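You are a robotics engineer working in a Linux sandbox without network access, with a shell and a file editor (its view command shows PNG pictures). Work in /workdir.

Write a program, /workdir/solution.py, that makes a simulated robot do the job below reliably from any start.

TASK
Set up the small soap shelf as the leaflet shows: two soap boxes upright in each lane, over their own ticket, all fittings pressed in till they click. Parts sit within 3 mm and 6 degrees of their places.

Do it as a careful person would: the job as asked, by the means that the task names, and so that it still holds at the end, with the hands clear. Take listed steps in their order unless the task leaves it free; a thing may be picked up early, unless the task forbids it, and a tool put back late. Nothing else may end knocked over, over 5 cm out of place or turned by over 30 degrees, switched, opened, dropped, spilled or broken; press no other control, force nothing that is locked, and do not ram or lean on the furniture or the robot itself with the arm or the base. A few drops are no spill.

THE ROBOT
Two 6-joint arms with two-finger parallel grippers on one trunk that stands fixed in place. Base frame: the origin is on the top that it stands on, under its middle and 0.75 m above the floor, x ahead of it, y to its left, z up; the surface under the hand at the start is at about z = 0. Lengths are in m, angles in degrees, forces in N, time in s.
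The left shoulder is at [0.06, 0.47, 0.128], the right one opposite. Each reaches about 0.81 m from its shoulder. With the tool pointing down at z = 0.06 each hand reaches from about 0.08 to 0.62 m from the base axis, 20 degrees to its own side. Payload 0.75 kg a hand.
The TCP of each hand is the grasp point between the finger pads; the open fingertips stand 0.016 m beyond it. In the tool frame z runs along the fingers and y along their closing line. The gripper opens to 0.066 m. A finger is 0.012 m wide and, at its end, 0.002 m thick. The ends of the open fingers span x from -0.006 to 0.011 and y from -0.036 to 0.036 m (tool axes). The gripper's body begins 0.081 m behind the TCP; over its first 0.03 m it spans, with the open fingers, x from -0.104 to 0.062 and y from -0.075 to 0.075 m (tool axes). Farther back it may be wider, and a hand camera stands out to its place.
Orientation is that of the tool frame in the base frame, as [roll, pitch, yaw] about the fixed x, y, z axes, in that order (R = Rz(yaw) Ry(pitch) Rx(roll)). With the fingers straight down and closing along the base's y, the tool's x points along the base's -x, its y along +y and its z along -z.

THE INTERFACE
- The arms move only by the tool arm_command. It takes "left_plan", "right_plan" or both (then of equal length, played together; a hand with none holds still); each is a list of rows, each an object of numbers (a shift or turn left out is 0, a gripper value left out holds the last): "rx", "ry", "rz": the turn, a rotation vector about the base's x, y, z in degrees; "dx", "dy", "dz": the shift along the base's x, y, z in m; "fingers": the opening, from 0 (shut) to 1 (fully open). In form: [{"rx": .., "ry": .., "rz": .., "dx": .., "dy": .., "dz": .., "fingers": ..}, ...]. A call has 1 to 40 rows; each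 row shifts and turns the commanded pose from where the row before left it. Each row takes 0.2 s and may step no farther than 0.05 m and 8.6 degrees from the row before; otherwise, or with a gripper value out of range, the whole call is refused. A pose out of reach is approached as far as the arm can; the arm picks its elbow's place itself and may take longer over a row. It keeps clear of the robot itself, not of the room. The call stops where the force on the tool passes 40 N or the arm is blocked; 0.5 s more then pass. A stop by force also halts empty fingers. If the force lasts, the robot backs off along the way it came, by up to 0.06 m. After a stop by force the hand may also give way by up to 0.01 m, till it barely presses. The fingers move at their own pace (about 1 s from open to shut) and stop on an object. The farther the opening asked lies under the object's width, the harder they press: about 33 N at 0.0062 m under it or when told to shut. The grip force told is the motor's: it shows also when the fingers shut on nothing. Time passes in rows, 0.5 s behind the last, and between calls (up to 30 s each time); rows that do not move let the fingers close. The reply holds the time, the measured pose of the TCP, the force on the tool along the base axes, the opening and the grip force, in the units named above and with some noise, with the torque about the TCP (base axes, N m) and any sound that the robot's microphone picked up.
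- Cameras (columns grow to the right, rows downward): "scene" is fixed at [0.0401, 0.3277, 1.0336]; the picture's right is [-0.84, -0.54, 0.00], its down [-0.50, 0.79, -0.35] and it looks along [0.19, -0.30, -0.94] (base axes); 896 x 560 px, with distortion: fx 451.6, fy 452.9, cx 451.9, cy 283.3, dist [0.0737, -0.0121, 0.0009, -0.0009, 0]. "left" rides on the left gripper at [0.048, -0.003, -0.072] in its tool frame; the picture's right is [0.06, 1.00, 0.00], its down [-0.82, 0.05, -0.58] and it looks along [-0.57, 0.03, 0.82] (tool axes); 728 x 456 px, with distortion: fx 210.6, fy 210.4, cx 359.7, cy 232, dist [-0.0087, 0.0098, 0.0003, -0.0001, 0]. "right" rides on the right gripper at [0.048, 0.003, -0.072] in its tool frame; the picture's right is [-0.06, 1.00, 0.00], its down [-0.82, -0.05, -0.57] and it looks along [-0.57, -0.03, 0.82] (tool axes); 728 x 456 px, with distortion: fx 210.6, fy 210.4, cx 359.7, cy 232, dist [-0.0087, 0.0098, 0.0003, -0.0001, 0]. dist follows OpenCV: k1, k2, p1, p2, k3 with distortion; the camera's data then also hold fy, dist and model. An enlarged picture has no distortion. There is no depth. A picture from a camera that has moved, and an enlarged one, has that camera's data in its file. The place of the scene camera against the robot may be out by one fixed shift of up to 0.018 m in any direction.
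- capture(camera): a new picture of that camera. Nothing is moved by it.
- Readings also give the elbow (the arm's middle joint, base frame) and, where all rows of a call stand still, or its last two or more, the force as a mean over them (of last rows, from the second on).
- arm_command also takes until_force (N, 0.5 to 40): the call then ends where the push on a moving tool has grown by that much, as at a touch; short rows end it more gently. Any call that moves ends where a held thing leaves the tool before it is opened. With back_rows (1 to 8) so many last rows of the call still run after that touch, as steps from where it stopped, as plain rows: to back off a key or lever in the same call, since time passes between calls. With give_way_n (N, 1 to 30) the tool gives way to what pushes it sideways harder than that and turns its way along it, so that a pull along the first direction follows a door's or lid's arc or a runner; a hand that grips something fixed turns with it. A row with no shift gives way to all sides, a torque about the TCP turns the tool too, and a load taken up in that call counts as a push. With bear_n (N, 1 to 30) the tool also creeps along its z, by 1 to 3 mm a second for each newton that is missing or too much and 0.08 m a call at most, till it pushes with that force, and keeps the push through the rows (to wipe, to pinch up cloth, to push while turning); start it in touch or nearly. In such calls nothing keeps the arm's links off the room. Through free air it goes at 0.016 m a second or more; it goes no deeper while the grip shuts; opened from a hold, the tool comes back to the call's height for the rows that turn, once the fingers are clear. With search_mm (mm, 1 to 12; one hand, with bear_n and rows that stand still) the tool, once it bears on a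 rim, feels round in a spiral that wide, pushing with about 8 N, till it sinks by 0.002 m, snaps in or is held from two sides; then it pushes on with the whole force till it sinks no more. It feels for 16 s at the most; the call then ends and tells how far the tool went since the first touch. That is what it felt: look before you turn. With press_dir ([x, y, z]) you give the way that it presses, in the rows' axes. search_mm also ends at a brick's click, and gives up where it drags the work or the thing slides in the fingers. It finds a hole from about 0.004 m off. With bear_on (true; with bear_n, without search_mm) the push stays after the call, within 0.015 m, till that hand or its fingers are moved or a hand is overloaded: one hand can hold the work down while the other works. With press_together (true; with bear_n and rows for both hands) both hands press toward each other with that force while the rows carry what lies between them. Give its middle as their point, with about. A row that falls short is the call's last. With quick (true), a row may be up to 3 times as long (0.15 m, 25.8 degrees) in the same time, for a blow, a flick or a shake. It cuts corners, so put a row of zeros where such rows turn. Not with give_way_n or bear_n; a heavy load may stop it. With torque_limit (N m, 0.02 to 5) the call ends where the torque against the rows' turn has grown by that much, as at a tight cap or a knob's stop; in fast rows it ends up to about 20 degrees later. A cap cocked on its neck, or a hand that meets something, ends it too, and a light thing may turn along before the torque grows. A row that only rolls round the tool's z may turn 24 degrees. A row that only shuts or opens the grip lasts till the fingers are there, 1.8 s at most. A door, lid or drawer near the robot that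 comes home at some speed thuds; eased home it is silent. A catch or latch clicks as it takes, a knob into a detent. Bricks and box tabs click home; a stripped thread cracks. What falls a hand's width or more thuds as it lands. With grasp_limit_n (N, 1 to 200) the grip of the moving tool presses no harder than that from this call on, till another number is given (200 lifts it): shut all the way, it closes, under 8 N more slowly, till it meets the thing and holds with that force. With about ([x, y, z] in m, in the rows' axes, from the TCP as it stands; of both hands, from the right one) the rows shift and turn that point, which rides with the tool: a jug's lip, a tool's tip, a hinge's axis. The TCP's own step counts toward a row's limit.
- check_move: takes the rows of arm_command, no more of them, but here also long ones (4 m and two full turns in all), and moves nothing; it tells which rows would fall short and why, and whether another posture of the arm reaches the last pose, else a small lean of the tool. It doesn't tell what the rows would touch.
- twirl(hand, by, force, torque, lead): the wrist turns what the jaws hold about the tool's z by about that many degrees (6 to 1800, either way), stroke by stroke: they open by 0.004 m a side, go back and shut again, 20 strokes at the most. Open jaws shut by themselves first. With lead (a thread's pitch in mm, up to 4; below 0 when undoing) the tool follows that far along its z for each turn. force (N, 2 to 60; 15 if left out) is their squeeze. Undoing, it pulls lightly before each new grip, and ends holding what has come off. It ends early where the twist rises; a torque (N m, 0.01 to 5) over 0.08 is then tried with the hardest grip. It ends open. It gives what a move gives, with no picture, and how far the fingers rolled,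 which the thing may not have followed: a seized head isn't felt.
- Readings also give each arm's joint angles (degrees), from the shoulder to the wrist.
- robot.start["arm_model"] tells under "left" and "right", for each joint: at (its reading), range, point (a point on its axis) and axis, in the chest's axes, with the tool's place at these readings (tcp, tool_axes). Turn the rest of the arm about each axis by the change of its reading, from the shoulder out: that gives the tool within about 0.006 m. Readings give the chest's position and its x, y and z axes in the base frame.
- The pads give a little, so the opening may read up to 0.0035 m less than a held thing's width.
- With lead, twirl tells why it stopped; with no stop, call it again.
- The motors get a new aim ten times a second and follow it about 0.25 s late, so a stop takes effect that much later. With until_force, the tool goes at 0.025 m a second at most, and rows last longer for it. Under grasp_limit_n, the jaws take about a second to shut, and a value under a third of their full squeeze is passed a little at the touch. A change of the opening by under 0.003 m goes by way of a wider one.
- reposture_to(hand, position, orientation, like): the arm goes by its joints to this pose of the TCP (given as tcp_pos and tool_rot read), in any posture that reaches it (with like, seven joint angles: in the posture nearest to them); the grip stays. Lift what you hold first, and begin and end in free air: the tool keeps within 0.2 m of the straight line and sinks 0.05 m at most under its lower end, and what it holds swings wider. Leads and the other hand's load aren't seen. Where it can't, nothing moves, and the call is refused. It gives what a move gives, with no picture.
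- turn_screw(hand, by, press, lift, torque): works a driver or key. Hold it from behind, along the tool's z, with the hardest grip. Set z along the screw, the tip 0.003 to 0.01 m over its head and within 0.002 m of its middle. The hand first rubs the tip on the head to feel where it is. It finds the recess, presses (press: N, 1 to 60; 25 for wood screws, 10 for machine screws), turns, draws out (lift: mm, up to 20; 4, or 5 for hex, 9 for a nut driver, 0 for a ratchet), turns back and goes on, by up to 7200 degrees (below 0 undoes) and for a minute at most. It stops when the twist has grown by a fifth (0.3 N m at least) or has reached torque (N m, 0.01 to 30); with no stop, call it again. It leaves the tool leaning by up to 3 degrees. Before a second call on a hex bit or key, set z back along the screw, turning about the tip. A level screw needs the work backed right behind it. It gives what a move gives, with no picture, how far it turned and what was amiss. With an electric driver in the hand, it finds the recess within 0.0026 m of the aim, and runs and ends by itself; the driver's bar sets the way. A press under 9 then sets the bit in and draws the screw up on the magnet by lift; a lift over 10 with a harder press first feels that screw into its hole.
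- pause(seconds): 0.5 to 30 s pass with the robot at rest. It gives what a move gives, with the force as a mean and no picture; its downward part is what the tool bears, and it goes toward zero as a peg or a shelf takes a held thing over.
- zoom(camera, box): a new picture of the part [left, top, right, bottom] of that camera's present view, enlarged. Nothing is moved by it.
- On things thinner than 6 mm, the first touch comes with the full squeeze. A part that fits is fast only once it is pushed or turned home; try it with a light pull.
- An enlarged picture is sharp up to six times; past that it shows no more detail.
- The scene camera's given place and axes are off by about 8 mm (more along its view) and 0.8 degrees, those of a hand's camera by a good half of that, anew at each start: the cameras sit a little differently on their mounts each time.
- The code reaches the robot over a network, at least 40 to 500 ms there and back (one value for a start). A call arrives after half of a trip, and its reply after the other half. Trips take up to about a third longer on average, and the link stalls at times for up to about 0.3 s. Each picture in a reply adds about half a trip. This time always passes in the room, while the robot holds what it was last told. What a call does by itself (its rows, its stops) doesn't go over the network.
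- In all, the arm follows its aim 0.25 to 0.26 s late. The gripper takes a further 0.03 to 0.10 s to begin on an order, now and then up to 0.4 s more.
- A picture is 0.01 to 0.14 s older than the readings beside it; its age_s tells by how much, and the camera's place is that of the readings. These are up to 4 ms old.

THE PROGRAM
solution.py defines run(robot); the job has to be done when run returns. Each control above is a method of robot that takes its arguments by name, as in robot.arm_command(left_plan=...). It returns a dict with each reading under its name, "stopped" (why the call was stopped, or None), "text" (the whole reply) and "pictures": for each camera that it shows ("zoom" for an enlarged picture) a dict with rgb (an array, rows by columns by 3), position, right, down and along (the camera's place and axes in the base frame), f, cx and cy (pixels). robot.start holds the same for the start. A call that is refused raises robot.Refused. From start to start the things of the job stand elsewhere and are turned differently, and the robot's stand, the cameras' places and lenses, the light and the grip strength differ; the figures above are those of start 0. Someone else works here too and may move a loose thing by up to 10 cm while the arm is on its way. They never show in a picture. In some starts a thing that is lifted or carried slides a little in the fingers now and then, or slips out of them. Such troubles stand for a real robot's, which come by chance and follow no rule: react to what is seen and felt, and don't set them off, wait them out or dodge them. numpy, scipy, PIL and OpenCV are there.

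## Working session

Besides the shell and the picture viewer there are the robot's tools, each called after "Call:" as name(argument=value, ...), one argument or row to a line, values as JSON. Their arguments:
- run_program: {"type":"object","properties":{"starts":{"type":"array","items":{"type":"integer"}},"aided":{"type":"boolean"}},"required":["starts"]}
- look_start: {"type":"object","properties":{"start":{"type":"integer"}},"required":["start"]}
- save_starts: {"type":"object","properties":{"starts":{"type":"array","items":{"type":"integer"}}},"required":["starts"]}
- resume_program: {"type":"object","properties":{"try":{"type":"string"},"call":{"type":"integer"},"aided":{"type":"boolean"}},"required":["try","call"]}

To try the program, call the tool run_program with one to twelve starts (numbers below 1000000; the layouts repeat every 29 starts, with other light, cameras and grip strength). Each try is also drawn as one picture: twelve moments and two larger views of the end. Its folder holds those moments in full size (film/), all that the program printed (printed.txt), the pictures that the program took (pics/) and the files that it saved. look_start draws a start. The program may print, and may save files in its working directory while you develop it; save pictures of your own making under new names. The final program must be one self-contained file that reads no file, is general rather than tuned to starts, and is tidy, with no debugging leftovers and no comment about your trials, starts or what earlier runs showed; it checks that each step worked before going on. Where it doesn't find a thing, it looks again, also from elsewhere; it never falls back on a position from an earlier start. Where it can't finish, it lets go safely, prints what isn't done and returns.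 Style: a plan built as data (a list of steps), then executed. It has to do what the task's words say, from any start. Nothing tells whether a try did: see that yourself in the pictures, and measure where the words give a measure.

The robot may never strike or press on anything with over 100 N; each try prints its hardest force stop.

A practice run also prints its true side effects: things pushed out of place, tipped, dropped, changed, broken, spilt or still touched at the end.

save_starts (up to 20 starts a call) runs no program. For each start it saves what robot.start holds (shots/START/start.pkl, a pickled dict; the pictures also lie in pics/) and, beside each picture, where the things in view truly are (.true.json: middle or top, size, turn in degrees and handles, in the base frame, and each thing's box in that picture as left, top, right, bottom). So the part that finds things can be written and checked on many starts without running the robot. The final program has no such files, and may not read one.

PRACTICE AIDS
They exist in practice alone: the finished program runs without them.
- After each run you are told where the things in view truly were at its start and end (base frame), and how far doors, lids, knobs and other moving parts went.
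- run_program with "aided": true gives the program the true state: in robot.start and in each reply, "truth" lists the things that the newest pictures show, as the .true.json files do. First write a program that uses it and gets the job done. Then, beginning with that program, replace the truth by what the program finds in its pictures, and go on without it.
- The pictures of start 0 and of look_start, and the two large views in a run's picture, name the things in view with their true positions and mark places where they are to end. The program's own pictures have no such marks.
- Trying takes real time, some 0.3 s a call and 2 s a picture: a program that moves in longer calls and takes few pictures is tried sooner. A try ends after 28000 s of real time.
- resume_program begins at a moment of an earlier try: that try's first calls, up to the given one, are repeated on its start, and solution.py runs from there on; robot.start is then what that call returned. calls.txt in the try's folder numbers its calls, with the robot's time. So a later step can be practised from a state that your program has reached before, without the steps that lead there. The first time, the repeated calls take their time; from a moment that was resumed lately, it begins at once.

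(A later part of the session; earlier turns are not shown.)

```bash
cd /workdir; cat dev/t106.py; cat dev/t104.py; cat src/b_parts.py
```

```text
from t104 import *
def pen(f): return abs(f[2][4])/200+np.linalg.norm(f[2][[0,2]])/70
for r in R:
    t=r['tight']; b=max(r['wide'],key=lambda f:merit(f)-pen(f)*f[1])
    ok=t[0]<.86 and merit(b)-pen(b)*b[1]>merit(t)+.08*b[1] and b[0]>min(.9,max(t[0]+.3,.75))
    if ok or (t[0]<.5): print('SLID' if ok else 'lost',r['kind'],r['f'][8:-4].replace('start','').replace('held',''),'F' if r['first'] else '-',r['grip'][0],'|',fs(t),'|',fs(b))
from w import *
R=pickle.load(open('/tmp/held3.pkl','rb'))
merit=lambda f:f[1]*(1.7-.7/max(f[0],.01))
fs=lambda f:'%.2f %3d m%3.0f x%5.1f z%5.1f r%4.0f'%(f[0],f[1],merit(f),f[2][0],f[2][2],f[2][4])+(' E'+f1(f[3]) if f[3] is not None else '')
if __name__=='__main__':
  for k in('box','divider','fence','stop','ticket','flag'):
    S=[r for r in R if r['kind']==k]; s=np.array([r['tight'][0] for r in S]); print(k,len(S),'support pct',np.percentile(s,[1,5,25,50]),'count',np.percentile([r['tight'][1] for r in S],[1,5,25,50]))
  for k in sys.argv[1:]:
    for r in R:
        if r['kind']!=k: continue
        t=r['tight']; b=max(r['wide'],key=merit); far=np.linalg.norm((b[2]-t[2])[[0,2]])>2.5 or abs(b[2][4]-t[2][4])>4
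        bad=t[3] is not None and (np.linalg.norm(t[3][:3])>2.8 or abs(t[3][3])>4)
        if (far and merit(b)>merit(t)+.1*b[1]) or bad or t[0]<.55: print(r['f'][8:-4].replace('start','').replace('held',''),'F' if r['first'] else '-',r['grip'][0],'|',fs(t),'|',fs(b))
# ---------------------------------------------------------------- the kit (mm)
# Each part has its origin under its middle and its front toward -y; so has the base.

@dataclass(frozen=True)
class Grip:
    axis: int               # of the part, along which the fingers close
    tips: tuple             # where the middle between the fingertips goes
    width: float            # of the part there
    opening: float          # of the fingers on the way in
    cost: float = 0.0
    along: tuple = (0, 0, -1)       # how the fingers point, give or take a tilt

    @property
    def least(self):
        """The opening under which shut fingers are empty."""
        return self.width - min(4, 0.8 * self.width)


@dataclass(frozen=True, eq=False)
class Kind:
    name: str
    colour: str
    count: int
    shape: Shape
    grips: list
    two_faced: bool         # whether it is the same after half a turn

    def traces(self, eye):
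        return [(*self.shape.outline(eye), self.colour)]

    @property
    def height(self):
        return self.shape.corners[:, 2].max() / MM

    def rests(self):
        """The ways in which it can lie that look different."""
        found = []
        for rest in self.shape.rests:
            up = rest[2, :3]
            twins = [up * (-1, -1, 1)] * self.two_faced + [-up] * (len(self.shape.corners) == 8)
            if not any(np.allclose(twin, other[2, :3], atol=0.01) for twin in twins for other in found):
                found.append(rest)
        return found


@dataclass(eq=False)
class Thing:
    kind: Kind
    pose: np.ndarray
    fitted: bool = False    # whether it is in its place on the shelf

    @property
    def body(self):
        return self.kind.shape, self.pose

    @property
    def middle(self):
        return apply(self.pose, self.kind.shape.middle)

    @property
    def upright(self):
        return bool(self.pose[2, 2] > 0.99)


ROUND = 0.6
LANES = {"lavender": -84, "olive": 0, "orange": 84}
DIVIDER = Kind(
    "divider", "white", 4,
    Shape([block(both(7), both(58), (0, 7), ROUND),
           prism([(-58, 6), (58, 6)] + arc((48, 36), 10, 0, 90, 4) + arc((-48, 36), 10, 90, 180, 4),
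                 both(1.5), 0, ROUND)]),
    [Grip(0, (0, y, 18), 3, 22, abs(y) / 30) for y in (0, -15, 15, -30, 30)], True)
FENCE = Kind(
    "front fence", "blue", 3,
    Shape([block(both(26), both(7), (0, 7), ROUND), block(both(34), both(1.5), (7, 27), ROUND)]),
    [Grip(1, (x, 0, 11), 3, 22, abs(x) / 15) for x in (0, -12, 12)], True)
STOP = Kind(
    "back stop", "red", 3,
    Shape([block(both(22), both(14), (0, 7), ROUND), block(both(22), (-14, -11), (6, 56), ROUND),
           prism([(-12, 6), (14, 6), (14, 40), (-12, 53)], both(2), 0, ROUND)]),
    [Grip(0, (0, 7.5, 29), 4, 20), Grip(0, (0, 9, 37), 4, 20, 0.5), Grip(1, (0, 0, 26), 28, 46, 1.5),
     Grip(1, (-14, -12.5, 40), 3, 22, 1.5), Grip(1, (14, -12.5, 40), 3, 22, 1.5)], False)
FLAG = Kind(
    "flag", "yellow", 1,
    Shape([block(both(10), both(10), (0, 18), ROUND), block(both(3.9), both(3), (17, 64), ROUND),
           prism(arc((0, 82.5), 21.6, 0, 340, 18), both(1.5), 1)]),
    [Grip(1, (0, 0, 24), 6, 22), Grip(1, (0, 0, 36), 6, 24, 2.5), Grip(1, (0, 0, 50), 6, 24, 4),
     Grip(0, (0, 0, 10), 20, 58, 3)], True)
BOXES = {colour: Kind(
    colour + " box", colour, 2, Shape([block(both(37.8), both(14.8), (0, 51.9), ROUND)]),
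    [*(Grip(1, (x, 0, z), 30, 46, abs(x) / 12 + (z - 30) / 20) for x in (0, -12, 12) for z in (30, 38)),
     *(Grip(1, (x, 0, 40), 30, 38, 4 + abs(x) / 14) for x in (0, -28, 28)),
     Grip(1, (0, 0, 22), 30, 46, 0, (0, 0, 1)),
     *(Grip(2, (0, 0, 26), 52, 66, 0, (0, y, 0)) for y in (-1, 1))], True) for colour in LANES}
TICKETS = {colour: Kind(
    colour + " ticket", colour, 1,
    Shape([prism([(-8, 0), (8, 0), (8, 31), (3, 31), (-8, 9)], both(27), 0, ROUND)]),
    [Grip(0, (0, 1, 12), 54, 66), *(Grip(1, (x, 0, 5), 16, 32, 2) for x in (0, -15, 15))], False) for colour in LANES}
KINDS = [*BOXES.values(), DIVIDER, FLAG, STOP, FENCE, *TICKETS.values()]

FLOOR, SEAT, DECK, CHAMFER = 13, 14, 21, 2.5
PLATE = Shape([block(both(152), both(82), (FLOOR, DECK))], spacing=4 * MM)
BASE = Shape([block(both(156), both(86), (0, FLOOR)), *PLATE.solids], spacing=4 * MM)


# ---------------------------------------------------------------- the plan, as the leaflet shows it

@dataclass(frozen=True, eq=False)
class Step:
    kind: Kind
    place: tuple            # of the part in the base's frame
    slot: tuple             # width and length of the slot that it clicks into, if any
    way: list               # poses that lead it there, in the frame of that place
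    release: float = None   # by how much the fingers open, if not as wide as they came
    pull: list = ()         # where a fingertip goes after that, to draw the part up from behind

    @property
    def seat(self):
        return pose(np.array(self.place) * MM)

    def opening(self, grip):
        return grip.width + self.release if self.release else grip.opening

    def __str__(self):
        return f"the {self.kind.name} at {self.place[0]}, {self.place[1]} mm on the base"


def way(*stops):
    return [pose(np.array((0, back, up)) * MM) for back, up in stops]


# There is no room for a finger between two boxes: the rear one goes in leaning back on its heel,
# a little behind its place, and is then drawn forward.
ON_HEEL = pose((0, 17.5 * MM, 0), rot_x(-12 * DEG)) @ pose((0, -15 * MM, 0))
FROM_ABOVE = way((0, 52), (-0.4, 20), (-0.4, 11), (-0.4, 0))
FROM_BEHIND = way((10, 66), (9, 22), (-0.3, 11), (0, 0))
INTO_LANE = way((4.5, 60), (4.5, 44), (4.5, 30), (4, 15), (-0.3, 8), (-0.3, 0))
LEANING = [ON_HEEL @ stop for stop in way((0, 62), (0, 46), (0, 28), (0, 10), (0, 0))]
FORWARD = way((32, 58), (30, 43), (20, 42.5), (15.3, 42.5), (21, 45))

PLAN = [
    *(Step(DIVIDER, (u, 14, SEAT), (15, 117), FROM_ABOVE) for u in (-126, -42, 42, 126)),
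    *(Step(FENCE, (u, -36, SEAT), (53, 15), FROM_ABOVE) for u in LANES.values()),
    *(Step(BOXES[colour], (u, -18, DECK), None, INTO_LANE, 8) for colour, u in LANES.items()),
    *(Step(BOXES[colour], (u, 13.5, DECK), None, LEANING, 4, FORWARD) for colour, u in LANES.items()),
    *(Step(STOP, (u, 44.4, SEAT), (45, 29), FROM_BEHIND, 10) for u in LANES.values()),
    *(Step(TICKETS[colour], (u, -64.7, SEAT), (55, 16.2), FROM_ABOVE) for colour, u in LANES.items()),
    Step(FLAG, (134, -65, SEAT), (21, 21), FROM_ABOVE, 10),
]
SLOTS = [step.place[:2] + step.slot for step in PLAN if step.slot]


# ---------------------------------------------------------------- how the base looks

def slot_outline(slot, eye):
    """The border of what an eye sees of a slot's light floor."""
    middle, half, eye = np.array(slot[:2]), np.array(slot[2:]) / 2, eye / MM
    sides = {}
    for axis, sign in itertools.product((0, 1), (-1, 1)):
        edges = [(middle[axis] + sign * (half[axis] + more), z)
                 for more, z in ((0, FLOOR), (0, DECK - CHAMFER), (CHAMFER, DECK))]
        shade = [eye[axis] + (at - eye[axis]) * (eye[2] - FLOOR) / (eye[2] - z) for at, z in edges]
        inner = int(np.argmin(np.array(shade) * sign))
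        sides[axis, sign] = (*edges[inner], shade[inner])
    spans = [(sides[axis, -1][2], sides[axis, 1][2]) for axis in (0, 1)]
    if min(high - low for low, high in spans) < 4:
        return np.zeros((0, 3)), np.zeros((0, 3))
    points, outs = [], []
    for (axis, sign), (at, z, _) in sides.items():
        low, high = spans[1 - axis]
        run = np.linspace(low + 2, high - 2, int((high - low) / 3.5) + 1)
        point = np.full((len(run), 3), float(z))
        point[:, axis] = at
        point[:, 1 - axis] = eye[1 - axis] + (run - eye[1 - axis]) * (eye[2] - z) / (eye[2] - FLOOR)
        out = unit(np.cross(np.eye(3)[1 - axis], eye - point))
        points.append(point * MM)
        outs.append(out * np.sign(out[:, axis:axis + 1] * sign))
    return np.vstack(points), np.vstack(outs)


def base_traces(slots):
    """The outlines of the base's dark plate and of these empty slots."""
    def traces(eye):
        point, out = PLATE.outline(eye)
        return [(point, -out, "bright")] + [(*slot_outline(slot, eye), "bright") for slot in slots]
    return traces
```

```bash
cd /workdir; cat src/h_plan.py
```

```text
# ---------------------------------------------------------------- choosing how to move a part

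CARRY = 0.12                # height of the fingertips, and of what they hold, on the way
TILTS = np.r_[-90:-20:10, -20:20:5, 20:91:10]
ASIDE = np.array([(0, 0)] + [spot for far in (8, 16, 28, 42) for spot in arc((0, 0), far, 0, 315, 8)]) * MM


@dataclass(frozen=True, eq=False)
class Hold:
    grip: Grip
    tool: np.ndarray        # the tool's pose in the part's frame
    cost: float = 0.0
    leeway: float = 0.0     # how much of the margins it may use up


@dataclass
class Move:
    arm: Arm
    thing: Thing
    hold: Hold
    take: list              # the tool's poses from above the part down to it
    opening: float          # of the fingers on that way
    way: list               # the part's poses from above its goal down to it
    step: Step = None       # what it completes; none for a stop on the table


@functools.lru_cache(None)
def holds(kind):
    """All the ways to hold a part with nothing but the pads touching it."""
    found = []
    for grip, sign, tilt in itertools.product(kind.grips, (1, -1), TILTS):
        closing = np.eye(3)[grip.axis] * sign
        axes = np.c_[np.cross(closing, grip.along), closing, grip.along] @ rot_y(tilt * DEG)
        tool = pose(np.array(grip.tips) * MM - axes @ TIPS, axes)
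        shut, opened = (gap((gripper(opening), tool), (kind.shape, np.eye(4)), 5 * MM)
                        for opening in (grip.width + 4, grip.width + 10))
        if shut > 0.9 * MM:
            eye = apply(tool, CAMERA)
            too_near = np.mean(np.linalg.norm(kind.shape.outline(eye)[0] - eye, axis=1) < NEAREST)
            found.append(Hold(grip, tool, grip.cost + 2 * (1 - opened / (5 * MM)) ** 2 + 6 * too_near ** 2))
    return found


def suits(hold, rest):
    """Whether a hold comes from above, and clear of the table, when the part lies like this."""
    tool = rest @ hold.tool
    return tool[2, 2] < -0.55 and apply(tool, gripper(hold.grip.opening).corners)[:, 2].min() > 2 * MM


@functools.lru_cache(None)
def stages(kind):
    """The ways to lie from which a part can be stood up: each with the number of moves that this
    takes, and the holds for the first of them."""
    found, left = [(kind.shape.rests[0], 0, [])], kind.shape.rests[1:]
    for moves in (1, 2):
        useful = [hold for hold in holds(kind) if any(suits(hold, rest) for rest, *_ in found)]
        for rest in left:
            if onward := [hold for hold in useful if suits(hold, rest)]:
                found.append((rest, moves, onward))
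        left = [rest for rest in left if not any(rest is stage[0] for stage in found)]
    return found


def way_down(kind, placed):
    """The poses of a part on its way down to the table."""
    top = np.ptp(apply(placed, kind.shape.corners)[:, 2])
    return [raised(placed, height) for height in (max(top - 8 * MM, 40 * MM), 20 * MM, 8 * MM, 0)]


def rise(kind, placed, hold):
    """How far the fingers must rise from a hold to be well above the part."""
    top = apply(placed, kind.shape.corners)[:, 2].max()
    return max(top + 18 * MM - apply(placed @ hold.tool, TIPS)[2], 45 * MM)


def rising(kind, placed, hold, up=(0, 0, 1)):
    return [shifted(placed, np.multiply(up, far)) for far in (rise(kind, placed, hold) / up[2], 20 * MM, 0)]


def strain(arm, tool, fine=True):
    """How awkward a pose is for an arm; infinite out of reach. A stretched arm is poor at fine work."""
    slant = math.degrees(math.acos(min(-tool[2, 2], 1)))
    if slant > 62:
        return np.inf
    q = arm.backward(tool)
    spare = arm.spare(q) / DEG
    if spare < 1.5:
        return np.inf
    return ((slant / 32) ** 2 + max(1 - spare / 14, 0) ** 2 * 2 + (q[5] / np.pi) ** 2 * 0.3
            + fine * (max(62 - q[2] / DEG, 0) / 14) ** 2)


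def within_reach(arm, placed, tool):
    """A part's pose, leant towards the shoulder if the arm that holds it needs that."""
    across = np.cross((0, 0, 1), unit((arm.shoulder - placed[:3, 3]) * (1, 1, 0)))
    for lean in (0, 4, 8, 12):
        leant = pose(placed[:3, 3], cv2.Rodrigues(across * lean * DEG)[0] @ placed[:3, :3])
        if arm.backward(leant @ tool)[2] > LOWEST[2] + 12 * DEG:
            break
    return leant


def squeeze(world, arm, tools, opening, ignore, leeway):
    """How cramped some poses are; infinite where one of them touches."""
    least = 8 * MM
    for tool in tools:
        least = min(least, world.arm_clearance(arm, arm.backward(tool), opening, ignore))
        if least < -leeway:
            return np.inf
    return (1 - least / (8 * MM)) ** 2 * 2


def climb(world, arm, tool, opening, thing=None, held=None):
    """Postures from a pose up to carrying height, as steep as reach and room allow; none if it is shut in."""
    lowest = apply(tool, TIPS)[2] if held is None else apply(tool @ held, thing.kind.shape.corners)[:, 2].min()
    path, height = [arm.backward(tool)], max(CARRY - lowest, 0)
    needed = min(world.arm_clearance(arm, path[0], opening, thing, held), 0) - 0.1 * MM
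    count = int(np.ceil(height / (25 * MM)))
    for _ in range(count):
        for aside in ASIDE:
            higher = shifted(tool, (*aside, height / count))
            q = arm.backward(higher)
            if arm.spare(q) > DEG and world.arm_clearance(arm, q, opening, thing, held) > needed:
                break
        else:
            return None
        path, tool = path + [q], higher
    return path


class Option:
    """A hold at one end of a move. Whether it has room is worked out only when asked."""

    def __init__(self, world, arm, thing, hold, way, opening, extra=0.0):
        self.world, self.arm, self.thing, self.hold = world, arm, thing, hold
        self.way, self.opening = way, opening
        tool = way[-1] @ hold.tool
        self.strain = strain(arm, tool)
        if self.strain < np.inf:
            self.way = [within_reach(arm, way[0], hold.tool), *way[1:]]
            self.strain = max(self.strain, *(strain(arm, stop @ hold.tool, False) for stop in self.way[:2]))
            self.strain += hold.cost / 2 + extra + 1.5 * sum(
                np.less(apart(tool, mishap), (25 * MM, 14 * DEG)).all() for mishap in world.mishaps)

    def cost(self):
        tools = [stop @ self.hold.tool for stop in self.way[::-1]]
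        cost = self.strain + squeeze(self.world, self.arm, tools, self.opening, self.thing, self.hold.leeway)
        free = cost < np.inf and climb(self.world, self.arm, tools[-1], self.opening, self.thing,
                                       inverse(self.hold.tool))
        return cost if free else np.inf


def take_options(world, arms, thing, placed):
    """Ways to take a part; where they are poor, also with the fingers leaning, which tip it a little."""
    options, top = [], apply(placed, thing.kind.shape.corners)[:, 2].max()
    for leans in ((0,), (-8, 8), (-16, 16), (-22, 22)):
        for arm, hold, lean in itertools.product(arms, holds(thing.kind), leans):
            grip = hold.grip
            tips, axis = np.array(grip.tips) * MM, np.cross(placed[2, :3], np.eye(3)[grip.axis])
            tipped = placed @ pose(tips) @ from_twist(np.r_[0, 0, 0, axis * lean * DEG]) @ pose(-tips)
            opening = grip.opening + 2 * round((top - apply(placed, tips)[2]) / MM * abs(lean) * DEG)
            up = unit((0, 0, 1) - placed[:3, grip.axis] * placed[2, grip.axis])
            if (tipped @ hold.tool)[2, 2] < -0.4 and up[2] > 0.6 and opening <= FULL_OPENING:
                options.append(Option(world, arm, thing, hold, rising(thing.kind, tipped, hold, up), opening,
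                                      abs(lean) / 6))
        options = [option for option in options if option.strain < np.inf]
        if cheapest([[option] for option in options], 2.5)[1]:
            break
    return options


def seat_options(world, arms, thing, step, choice):
    turns = [np.eye(4)] + [flat(0, 0, np.pi)] * thing.kind.two_faced
    options = (Option(world, arm, thing, hold, [world.base @ step.seat @ stop @ turn for stop in step.way],
                      step.opening(hold.grip))
               for arm in arms for hold in choice for turn in turns)
    return [option for option in options if option.strain < np.inf]


def pairs(takes, puts):
    """The moves that use one arm and one hold at both ends."""
    by_hold = {}
    for put in puts:
        by_hold.setdefault((put.arm, put.hold), []).append(put)
    return [(take, put) for take in takes for put in by_hold.get((take.arm, take.hold), ())]


def cheapest(chains, limit=np.inf):
    """The chain of options that costs least, with its cost."""
    best = (limit, None)
    for bound, chain in sorted(((sum(o.strain for o in chain), chain) for chain in chains),
                               key=lambda item: item[0]):
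        if bound >= best[0]:
            break
        for option in chain:
            bound += option.cost - option.strain
            if bound >= best[0]:
                break
        else:
            best = (bound, chain)
    return best


def free_places(world, thing):
    """Where on the table a thing could stand, each with how crowded it is there."""
    spots = np.array(list(itertools.product(np.arange(0.14, 0.6, 0.04), np.arange(-0.38, 0.4, 0.04), [0])))
    room = np.full(len(spots), 0.09)
    for shape, placed in world.fixed + [other.body for other in world.things if other is not thing]:
        room = np.minimum(room, shape.distance(apply(inverse(placed), spots + (0, 0, CELL))))
    return [(flat(x, y, yaw * DEG), (0.09 - free) * 20)
            for (x, y, _), free in zip(spots, room) if free > 0.03 for yaw in range(0, 360, 30)]


def best_of(options, count, limit):
    chosen = []
    for option in sorted(options, key=lambda option: option.strain):
        if len(chosen) < count and option.strain < limit and option.cost < limit:
            chosen.append(option)
    return chosen


def stop_over(world, later, thing, takes, rest, onward, limit, keep_off):
    """The cheapest move to the table after which one of the onward holds can take the part later on."""
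    ranked = []
    for spot, crowding in free_places(world, thing) if takes and onward else ():
        if keep_off is None or np.linalg.norm(spot[:3, 3] - keep_off) > 0.17:
            placed = spot @ rest
            first = min(take.cost + strain(take.arm, placed @ take.hold.tool) for take in takes)
            if first < limit:
                second = min(cost + strain(arm, placed @ hold.tool) for arm, hold, cost in onward)
                ranked.append((crowding + first + second, crowding, placed))
    best = (limit, None)
    for rank, (bound, crowding, placed) in enumerate(sorted(ranked, key=lambda item: item[0])[:600]):
        if bound >= best[0] - 0.3 or (best[1] and rank > 60):
            break
        if world.clearance((thing.kind.shape, raised(placed, MM)), thing, table=False) < 12 * MM:
            continue
        down = way_down(thing.kind, placed)
        first, chain = cheapest(pairs(takes, [
            Option(world, take.arm, thing, take.hold, down, take.hold.grip.opening, crowding)
            for take in takes]), best[0])
        if chain:
            second, goes_on = cheapest(
                ([Option(later, arm, thing, hold, rising(thing.kind, placed, hold), hold.grip.opening, cost)]
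                 for arm, hold, cost in onward), best[0] - first)
            if goes_on:
                best = (first + second, as_move(*chain))
    return best


def relay(world, later, arms, thing, step, limit, keep_off=None):
    """The cheapest move to a stop on the table from which a part can later go to its place.

    A fallen part that cannot be stood up at once is turned part of the way."""
    takes, best = take_options(world, arms, thing, thing.pose), (limit, None)
    for rest, moves, choice in stages(thing.kind)[:1 if thing.upright else None]:
        if moves:
            onward = [(arm, hold, 5 * moves) for arm in arms for hold in choice]
        else:
            onward = [(arm, put.hold, put.cost) for arm in arms for put in best_of(
                seat_options(later, [arm], thing, step, holds(thing.kind)), 5, limit)]
        fitting = best_of([take for take in takes if suits(take.hold, rest)], 14, limit)
        best = min(best, stop_over(world, later, thing, fitting, rest, onward, best[0], keep_off),
                   key=lambda found: found[0])
    return best


def as_move(take, put, step=None):
    return Move(take.arm, take.thing, take.hold, [stop @ take.hold.tool for stop in take.way],
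                take.opening, put.way, step)


def easiest_take(world, arms, thing):
    return cheapest([option] for option in take_options(world, arms, thing, thing.pose))[0]


def fetching(world, arms, thing, limit, keep_off=None):
    """A move that brings a part to where it is easy to take when its turn comes."""
    step, later = world.at_turn_of(thing.kind)
    return relay(world, later, arms, thing, step, limit, keep_off)[1]


def early_move(world, arms):
    """A move for a part that the shelf would hem in before its turn, if there is one."""
    for thing in world.loose:
        then = easiest_take(world.at_turn_of(thing.kind)[1], arms, thing)
        if then > 4 and then > easiest_take(world, arms, thing) + 2:
            move = fetching(world, arms, thing, 20)
            if move:
                return move


def next_move(world, arms, step):
    """The best move towards a step: straight to its place, to a stop on the table, or making room."""
    parts = [thing for thing in world.loose if thing.kind is step.kind]
    parts = [thing for thing in parts if gap(thing.body, (BASE, world.base)) < 3 * MM
             or thing.middle[2] > 0.055 or not thing.upright] or parts
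    cost, chain = cheapest([pair for thing in parts if thing.upright for pair in pairs(
        take_options(world, arms, thing, thing.pose), seat_options(world, arms, thing, step, holds(step.kind)))])
    move = chain and as_move(*chain, step)
    for thing in parts:
        if cost > 4:
            longer, first = relay(world, world, arms, thing, step, min(cost - 2, 20))
            if first:
                cost, move = longer + 2, first
    for thing in parts:
        for other in sorted(world.loose, key=lambda other: np.linalg.norm(other.middle - thing.middle))[1:5]:
            if not move and easiest_take(
                    world.having([t for t in world.things if t is not other]), arms, thing) < np.inf:
                move = fetching(world, arms, other, 20, thing.middle)
    return move


def tipped_for(hold, kind, rest, angle):
    """A way to lie, tipped up on an edge so that the fingers point more steeply down."""
    axis = unit(np.cross((rest @ hold.tool)[:3, 2], (0, 0, -1)))
    placed = from_twist(np.r_[0, 0, 0, axis * angle]) @ rest
    return raised(placed, -apply(placed, kind.shape.corners)[:, 2].min())


def ways_on(world, load, step):
    """The way for a part that is in the hand already: to a step's place, or else to the table.

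    If it sits so crookedly that it cannot be laid flat, it is set down on an edge."""
    arm, thing, kind = load.arm, load.thing, load.thing.kind
    hold = Hold(load.grip, inverse(load.pose), leeway=1.5 * MM)
    if step:
        _, chain = cheapest([option] for option in seat_options(world, [arm], thing, step, [hold]))
        if chain:
            return chain[0].way, step
    for angle in np.arange(0, 70, 10) * DEG:
        rests = [(tipped_for(hold, kind, rest, angle), moves) for rest, moves, _ in stages(kind)]
        places = [(spot @ rest, crowding + 5 * moves) for rest, moves in rests if suits(hold, rest)
                  for spot, crowding in free_places(world, thing)]
        _, chain = cheapest(
            [Option(world, arm, thing, hold, way_down(kind, placed), load.grip.opening, cost)]
            for placed, cost in places + load.stop_over
            if world.clearance((kind.shape, raised(placed, MM)), thing, table=False) > 12 * MM)
        if chain:
            return chain[0].way, None
    raise Trouble(f"there is no room to set the {kind.name} down")


def route(world, arm, start, goal, opening, thing=None, held=None):
    """Postures that lead from one to another clear of everything, as directly as can be."""
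    def room(path):
        least = 0.02
        for a, b in zip(path, path[1:]):
            for q in np.linspace(a, b, int(np.abs((b - a) * (2, 2, 2, 1, 1, 0.5)).max() / (6 * DEG)) + 2)[1:-1]:
                least = min(least, world.arm_clearance(arm, q, opening, thing, held))
        return least

    def drawn_in(q):
        return np.r_[q[0], PARKED[1:5], q[5]]

    middle = (start + goal) / 2
    paths = [[start, goal], [start, arm.backward(raised(arm.forward(middle), 0.04)), goal],
             [start, middle - (12 * DEG, 0, 0, 0, 0, 0), goal],
             [start, drawn_in(middle), goal], [start, drawn_in(start), drawn_in(goal), goal]]
    rooms = []
    for path in paths:
        rooms.append(room(path) if min(map(arm.spare, path[1:-1]), default=1) > 0 else -1)
        if rooms[-1] > 8 * MM:
            break
    if max(rooms) < min(world.arm_clearance(arm, start, opening, thing, held), 0) - 4 * MM:
        raise NoWay(f"no free way for the {arm.side} arm")
    return paths[int(np.argmax(rooms))][1:]


def vantages(world, arm, target, count, besides=()):
    """Some postures, unlike each other and those besides, from which the camera sees a point."""
    found = []
    for yaw, tilt, lean, side, far in itertools.product(
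            range(0, 360, 24), (-30, -15, 0, 20), (-15, 0, 15), (-0.6, 0, 0.6), (0.24, 0.3)):
        axes = pointing_down(yaw * DEG, tilt * DEG, lean * DEG)
        tool = pose(target - axes @ apply(arm.mount, unit(np.array([side, -0.55, 1])) * far), axes)
        if tool[2, 3] > CARRY + 0.03 and arm.spare(q := arm.backward(tool)) > 5 * DEG:
            found.append(q)
    chosen = []
    while found and len(chosen) < count:
        others = np.array([*besides, *chosen] or [PARKED])
        unlike = np.linalg.norm((np.array(found)[:, None] - others) * (2, 2, 2, 2, 2, 0.6), axis=2).min(1)
        q = found.pop(int(unlike.argmax()))
        if world.arm_clearance(arm, q, FULL_OPENING) > 15 * MM:
            chosen.append(q)
    return sorted(chosen, key=lambda q: q[5])
```

```bash
cd /workdir; cat src/d_arm.py; cat dev/t103.py
```

```text
# ---------------------------------------------------------------- an arm

class Trouble(Exception):
    """Something did not go as it should; the step is tried again."""


class NoWay(Trouble):
    """A move cannot be made, and was not begun."""


SHOULDER = np.array([0.06, 0.47, 0.128])
UPPER_ARM, FOREARM, HAND = np.array([0.05955, 0, 0.3]), 0.3, 0.1997
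TOOL_AXES = rot_y(np.pi / 2)
LOWEST = np.array([-25, -45, 26, -100, 15, -168]) * DEG
HIGHEST = np.array([140, 66, 165, 100, 120, 168]) * DEG
STIFFNESS = np.array([43, 265, 227, 10, 37, 10])                  # N m per radian
FULL_OPENING, FINGERTIP = 66, 16                                  # mm
TIPS = np.array([3.75, 0, FINGERTIP]) * MM                        # their middle, in the tool's frame
CAMERA = np.array([47.6, 0, -72.3]) * MM
PARKED = np.array([12, -8, 84, 0, 104, 0]) * DEG
BODY = [block(both(26), both(76), (-116, -81)), block((26, 64), both(12), (-98, -70)),
        block((-104, -26), both(32), (-150, -81)), block(both(38), both(38), (-235, -116))]


def finger(opening, side, grow=0.0):
    sections = ((FINGERTIP + grow, -1.5, 9, 0, 2), (-34, -18.5, 20, 4, 23), (-56, -27, 24, 6, 29),
                (-81, -22, 18, 8, 29))
    return Solid([(x, side * (opening / 2 + y), z) for z, back, front, inner, outer in sections
                  for x in (back - grow, front + grow) for y in (inner - grow, outer + grow)])


@functools.lru_cache(None)
def fingers(opening, grow=0.0):
    return Shape([finger(opening, side, grow) for side in (-1, 1)], spacing=4 * MM)


@functools.lru_cache(None)
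def gripper(opening):
    return Shape(fingers(opening).solids + BODY, spacing=5 * MM)


def pointing_down(yaw, tilt=0.0, lean=0.0):
    """Tool axes with the camera facing yaw, and the fingers tilted that way and leant aside."""
    return rot_z(yaw) @ rot_y(-tilt) @ rot_x(lean) @ np.diag([-1.0, 1, -1])


def dead_band(q):
    """The motor aims at which weight and friction leave an arm at rest: their middle and half range."""
    lever = UPPER_ARM[2] * math.sin(q[1] + 0.2) + FOREARM * math.sin(q[1] + q[2])
    return (q - np.array([0, 3.8 * lever, 0, 0, 0, 0]) * DEG,
            np.array([0.15, 0.23 + 1.8 * lever, 0.42, 0.1, 0.18, 0.13]) * DEG)


class Arm:
    """Joint angles here are true ones: the readings plus the offsets that calibration finds."""

    def __init__(self, robot, side):
        self.robot, self.side = robot, side
        self.sign = 1 if side == "right" else -1
        self.shoulder = SHOULDER * [1, -self.sign, 1]
        self.usual_mount = flat(0, 0, 0.06 * self.sign) @ pose(CAMERA, rot_z(np.pi / 2) @ rot_x(-35.1 * DEG))
        self.mount, self.offsets = self.usual_mount, np.zeros(6)
        self.mounts_told = []       # how far from the usual one each picture has it, by the noisy readings
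        self.gains = np.ones(3)
        self.clicks = []            # what it has heard: "snap" as a fitting takes, "pop" as one lets go
        self.looked = []            # the postures in which it has taken a look round
        self.note(robot.start)
        self.aim = dead_band(self.read)[0]

    # kinematics

    def elbow(self, q):
        """The elbow's axis, and the corner where the upper arm bends towards it."""
        turn = rot_z(self.sign * q[0]) @ rot_y(q[1])
        return self.shoulder + turn @ UPPER_ARM, self.shoulder + turn[:, 2] * UPPER_ARM[2]

    def forward(self, q):
        turn = rot_z(self.sign * q[0]) @ rot_y(q[1])
        elbow = self.shoulder + turn @ UPPER_ARM
        turn = turn @ rot_y(q[2] - np.pi / 2)
        wrist = elbow + turn[:, 0] * FOREARM
        turn = turn @ rot_x(self.sign * q[3]) @ rot_y(q[4]) @ rot_x(self.sign * q[5])
        return pose(wrist + turn[:, 0] * HAND, turn @ TOOL_AXES)

    def backward(self, tool):
        axes = tool[:3, :3] @ TOOL_AXES.T
        x, y, z = tool[:3, 3] - axes[:, 0] * HAND - self.shoulder
        upper, bend = math.hypot(*UPPER_ARM[::2]), math.atan2(*UPPER_ARM[::2])
        far = min(max(math.sqrt(x * x + y * y + z * z), 0.02), upper + FOREARM - 1e-9)
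        shoulder = (math.atan2(math.hypot(x, y), z) - bend
                    - math.acos((upper ** 2 + far ** 2 - FOREARM ** 2) / (2 * upper * far)))
        elbow = bend + math.acos((far ** 2 - upper ** 2 - FOREARM ** 2) / (2 * upper * FOREARM))
        waist = math.atan2(y, x)
        m = (rot_z(waist) @ rot_y(shoulder + elbow - np.pi / 2)).T @ axes
        return np.array([self.sign * waist, shoulder, elbow, self.sign * math.atan2(m[1, 0], -m[2, 0]),
                         math.acos(min(m[0, 0], 1)), self.sign * math.atan2(m[0, 1], m[0, 2])])

    def spare(self, q):
        """How far a posture is from the nearest joint limit; below zero beyond it."""
        read = q - self.offsets
        return min((read - LOWEST).min(), (HIGHEST - read).min())

    def posture(self, tool):
        q = self.backward(tool)
        if self.spare(q) < -5 * DEG:
            raise Trouble(f"out of the {self.side} arm's reach")
        return q

    def jacobian(self, q):
        here = self.forward(q)
        moved = [self.forward(q + step) for step in np.eye(6) * 1e-5]
        return np.array([np.r_[m[:3, 3] - here[:3, 3], turn_between(here, m)] for m in moved]).T / 1e-5

    def sparing(self, q, shoulder):
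        """A posture with the shoulder left at an angle, if a slight tilt of the fingers makes up for it."""
        axis = rot_z(self.sign * q[0])[:, 1]
        rates = np.linalg.solve(self.jacobian(q), np.r_[np.cross(self.forward(q)[:3, 2] * 0.02, axis), axis])
        return q + rates * (shoulder - q[1]) / rates[1] if abs(shoulder - q[1]) < abs(rates[1]) * DEG else q

    # readings

    def note(self, reply):
        self.reply = reply
        turn = Rotation.from_euler("xyz", reply[self.side + "_tool_rot"], degrees=True)
        self.read = self.backward(pose(reply[self.side + "_tcp_pos"], turn.as_matrix()))
        self.force = np.array(reply[self.side + "_force"])
        self.opening = reply[self.side + "_gripper_width"] / MM
        self.clicks += re.findall("snap|pop", reply.get("text", "").partition("heard:")[2])

    @property
    def clicked(self):
        return self.clicks[-1:] == ["snap"]

    @property
    def joints(self):
        return self.read + self.offsets

    @property
    def tool(self):
        return self.forward(self.joints)

    def look(self):
        view = View(self.robot.capture(camera=self.side)["pictures"][self.side], self.gains)
        self.mounts_told.append(to_twist(inverse(self.forward(self.read) @ self.usual_mount) @ view.pose))
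        told = self.usual_mount @ from_twist(np.median(self.mounts_told, 0))
        view.read = self.read = self.backward(view.pose @ inverse(told))
        view.arm, view.opening = self, self.opening
        self.locate(view)
        return view

    def locate(self, view):
        """Give a picture its true pose, and blind it where the fingers are."""
        view.tool = self.forward(view.read + self.offsets)
        view.pose = view.tool @ self.mount
        grow = 5.0 if self.mount is self.usual_mount else 1.5
        view.blind = view.empty | (view.paint([(fingers(round(view.opening), grow), view.tool)]) > 0)

    # moves

    def rows(self, aims, pace):
        rows, last = [], self.forward(self.aim)
        for begin, end in zip([self.aim] + aims, aims):
            for count in itertools.count(max(1, int(np.abs(end - begin).max() / (12 * DEG)))):
                poses = [last] + [self.forward(begin + (end - begin) * (k + 1) / count)
                                  for k in range(count)]
                steps = np.array([np.r_[b[:3, 3] - a[:3, 3], turn_between(a, b) / DEG]
                                  for a, b in zip(poses, poses[1:])])
                if (np.linalg.norm(steps[:, :3], axis=1).max() <= pace
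                        and np.linalg.norm(steps[:, 3:], axis=1).max() <= 8.4):
                    break
            rows += [dict(zip(("dx", "dy", "dz", "rx", "ry", "rz"), map(float, s))) for s in steps]
            last = poses[-1]
        return rows

    def command(self, rows):
        for first in range(0, len(rows), 40):
            self.note(self.robot.arm_command(**{self.side + "_plan": rows[first:first + 40]}))
            if self.reply["stopped"]:
                self.aim = self.read
                raise Trouble(self.reply["stopped"].partition(";")[0])

    def go(self, path, opening=None, pace=0.04, touching=False):
        """Move through some postures, aiming each joint as far beyond them as its friction needs."""
        at, aims = self.read, []
        middle, half = dead_band(at)
        slack = np.clip((self.aim - middle) / half, -1, 1)
        for q in path:
            shoulder = at[1] + self.offsets[1]
            if (q[1] - shoulder) * slack[1] < 0 and not touching:
                q = self.sparing(q, shoulder)
            step = q - self.offsets - at
            moves = np.abs(step) > 0.08 * DEG
            at, slack = at + step * moves, np.where(moves, np.sign(step), slack)
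            middle, half = dead_band(at)
            aims.append(middle + half * slack)
        rows = self.rows(aims, pace) + [{"dz": 0.0}] * (3 if pace > 0.03 else 1)
        if opening is not None:
            rows[0]["fingers"] = opening / FULL_OPENING
        self.command(rows)
        self.aim = aims[-1] if touching else aims[-1] + 0.6 * (self.read - at)

    def leaning(self, force):
        """The change of aim that adds a force on what the hand touches."""
        return np.dot(force, self.jacobian(self.joints)[:3]) / STIFFNESS

    def push(self, tool, force):
        """Aim for a pose with all friction taken up, and so far beyond as to press straight down."""
        middle, half = dead_band(self.posture(tool) - self.offsets)
        lean = self.leaning((0, 0, -force))
        aim = middle + half * np.sign(lean.round(4)) + lean
        self.command(self.rows([aim], 0.004))
        self.aim = aim

    def wiggle(self, force):
        """Lean to all sides in turn, which works a part down a chamfer that it is stuck on."""
        aims = [self.aim + self.leaning((x, y, 0)) for x, y in arc((0, 0), force, 0, 315, 8)]
        self.command(self.rows(aims + [self.aim], 0.015))

    def relax(self, force=0.0):
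        """Stop pushing, but for a little force straight down, without moving."""
        middle, half = dead_band(self.read)
        aim = np.clip(self.aim, middle - half, middle + half) + self.leaning((0, 0, -force))
        self.command(self.rows([aim], 0.01))
        self.aim = aim

    def release(self, opening):
        """Open the fingers just as the last of the push fades."""
        aim = dead_band(self.read)[0]
        self.command(self.rows([aim], 0.04) + [{"fingers": opening / FULL_OPENING}])
        self.aim = aim

    def line(self, *goals, start=None):
        """The postures along straight lines through some tool poses."""
        path, last = [], self.tool if start is None else start
        for goal in goals:
            count = int(apart(last, goal)[0] / 0.02) + 1
            path += [self.posture(between(last, goal, (k + 1) / count)) for k in range(count)]
            last = goal
        return path

    def set_fingers(self, opening):
        self.command([{"fingers": opening / FULL_OPENING}])
from t82 import *
def setup(f):
    d=pickle.load(open(f,'rb')); v=heldview(d); run=os.path.dirname(f); n=int(f.split('held')[-1][:-4])
    st=max(k for k in (int(s.split('state')[-1][:-4]) for s in glob.glob(run+'/state*.pkl')) if k<=n)
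    S=pickle.load(open(f'{run}/state{st}.pkl','rb')); hid=[Thing(KIND[k],p,ft) for k,p,ft in S['things'] if ft]
    first=n==min(k for k in (int(s.split('held')[-1][:-4]) for s in glob.glob(run+'/held*.pkl')) if k>st)
    return d,v,[h for h in hid if np.linalg.norm(h.middle-v.tool[:3,3])<.3],first
def rel(v,held,p):
    t=to_twist(pose(-TIPS)@inverse(v.tool)@p@inverse(held)@pose(TIPS)); return t/[MM,MM,MM,DEG,DEG,DEG]
def tru(d,K,p):
    T=d['truth']
    if not T: return None
    T=T['things'] if isinstance(T,dict) else T
    e=err(d,Thing(K,p),p)
    if e is None: return None
    tb=[flat(*t['centre'][:2],t['yaw']*DEG) for t in T if 'base' in t['name']][0]; m=apply(tb@inverse(d['base'])@p,K.shape.middle)
    t=min([t for t in T if K.name.split()[-1] in t['name']],key=lambda t:np.linalg.norm(m-t['centre']))
    return np.r_[e,t['tilt']-np.degrees(np.arccos(min(1,p[2,2])))]
def one(f):
    try: d,v,hid,first=setup(f)
    except Exception as e: return
    if 'grip' not in d: return
    K=KIND[d['kind']]; held=d['pose']; g=[g for g in K.grips if g.axis==d['grip'][0]][0]; down=unit(v.tool[2,:3]*(-1,0,-1))*MM
    def fit_from(h,slide,turn,reaches=(3,2,1.2,.8)):
        prior=spread(np.array((slide,.7,slide))*MM,np.array((1.5,turn,1.5))*DEG,h[:3,:3],apply(inverse(h),TIPS))
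        ft=fit_edges([v],K.traces,v.tool@h,prior,hid,reaches); return ft.support,ft.count,rel(v,held,ft.pose),tru(d,K,ft.pose),ft.pose
    tight=fit_from(shifted(held,down*2),2.5,2) if g.width>10 else fit_from(held,.9,2)
    wide=[fit_from(pose(TIPS+down*far,rot_y(t*DEG))@pose(-TIPS)@held,4,8,(4,3,2,1.2,.8)) for far,t in [(2,0),(9,0),(-5,0)]+[(3,s*t) for t in(12,25,40,60,88) for s in(1,-1)]]
    return dict(f=f,kind=d['kind'].split()[-1],grip=d['grip'],first=first,tight=tight,wide=wide,asis=tru(d,K,v.tool@held),down=down/MM)
if __name__=='__main__':
    with Pool(2) as p: R=[r for r in p.map(one,sorted(glob.glob('../runs/*/held*.pkl')),10) if r]
    pickle.dump(R,open('/tmp/held3.pkl','wb')); print(len(R))
```

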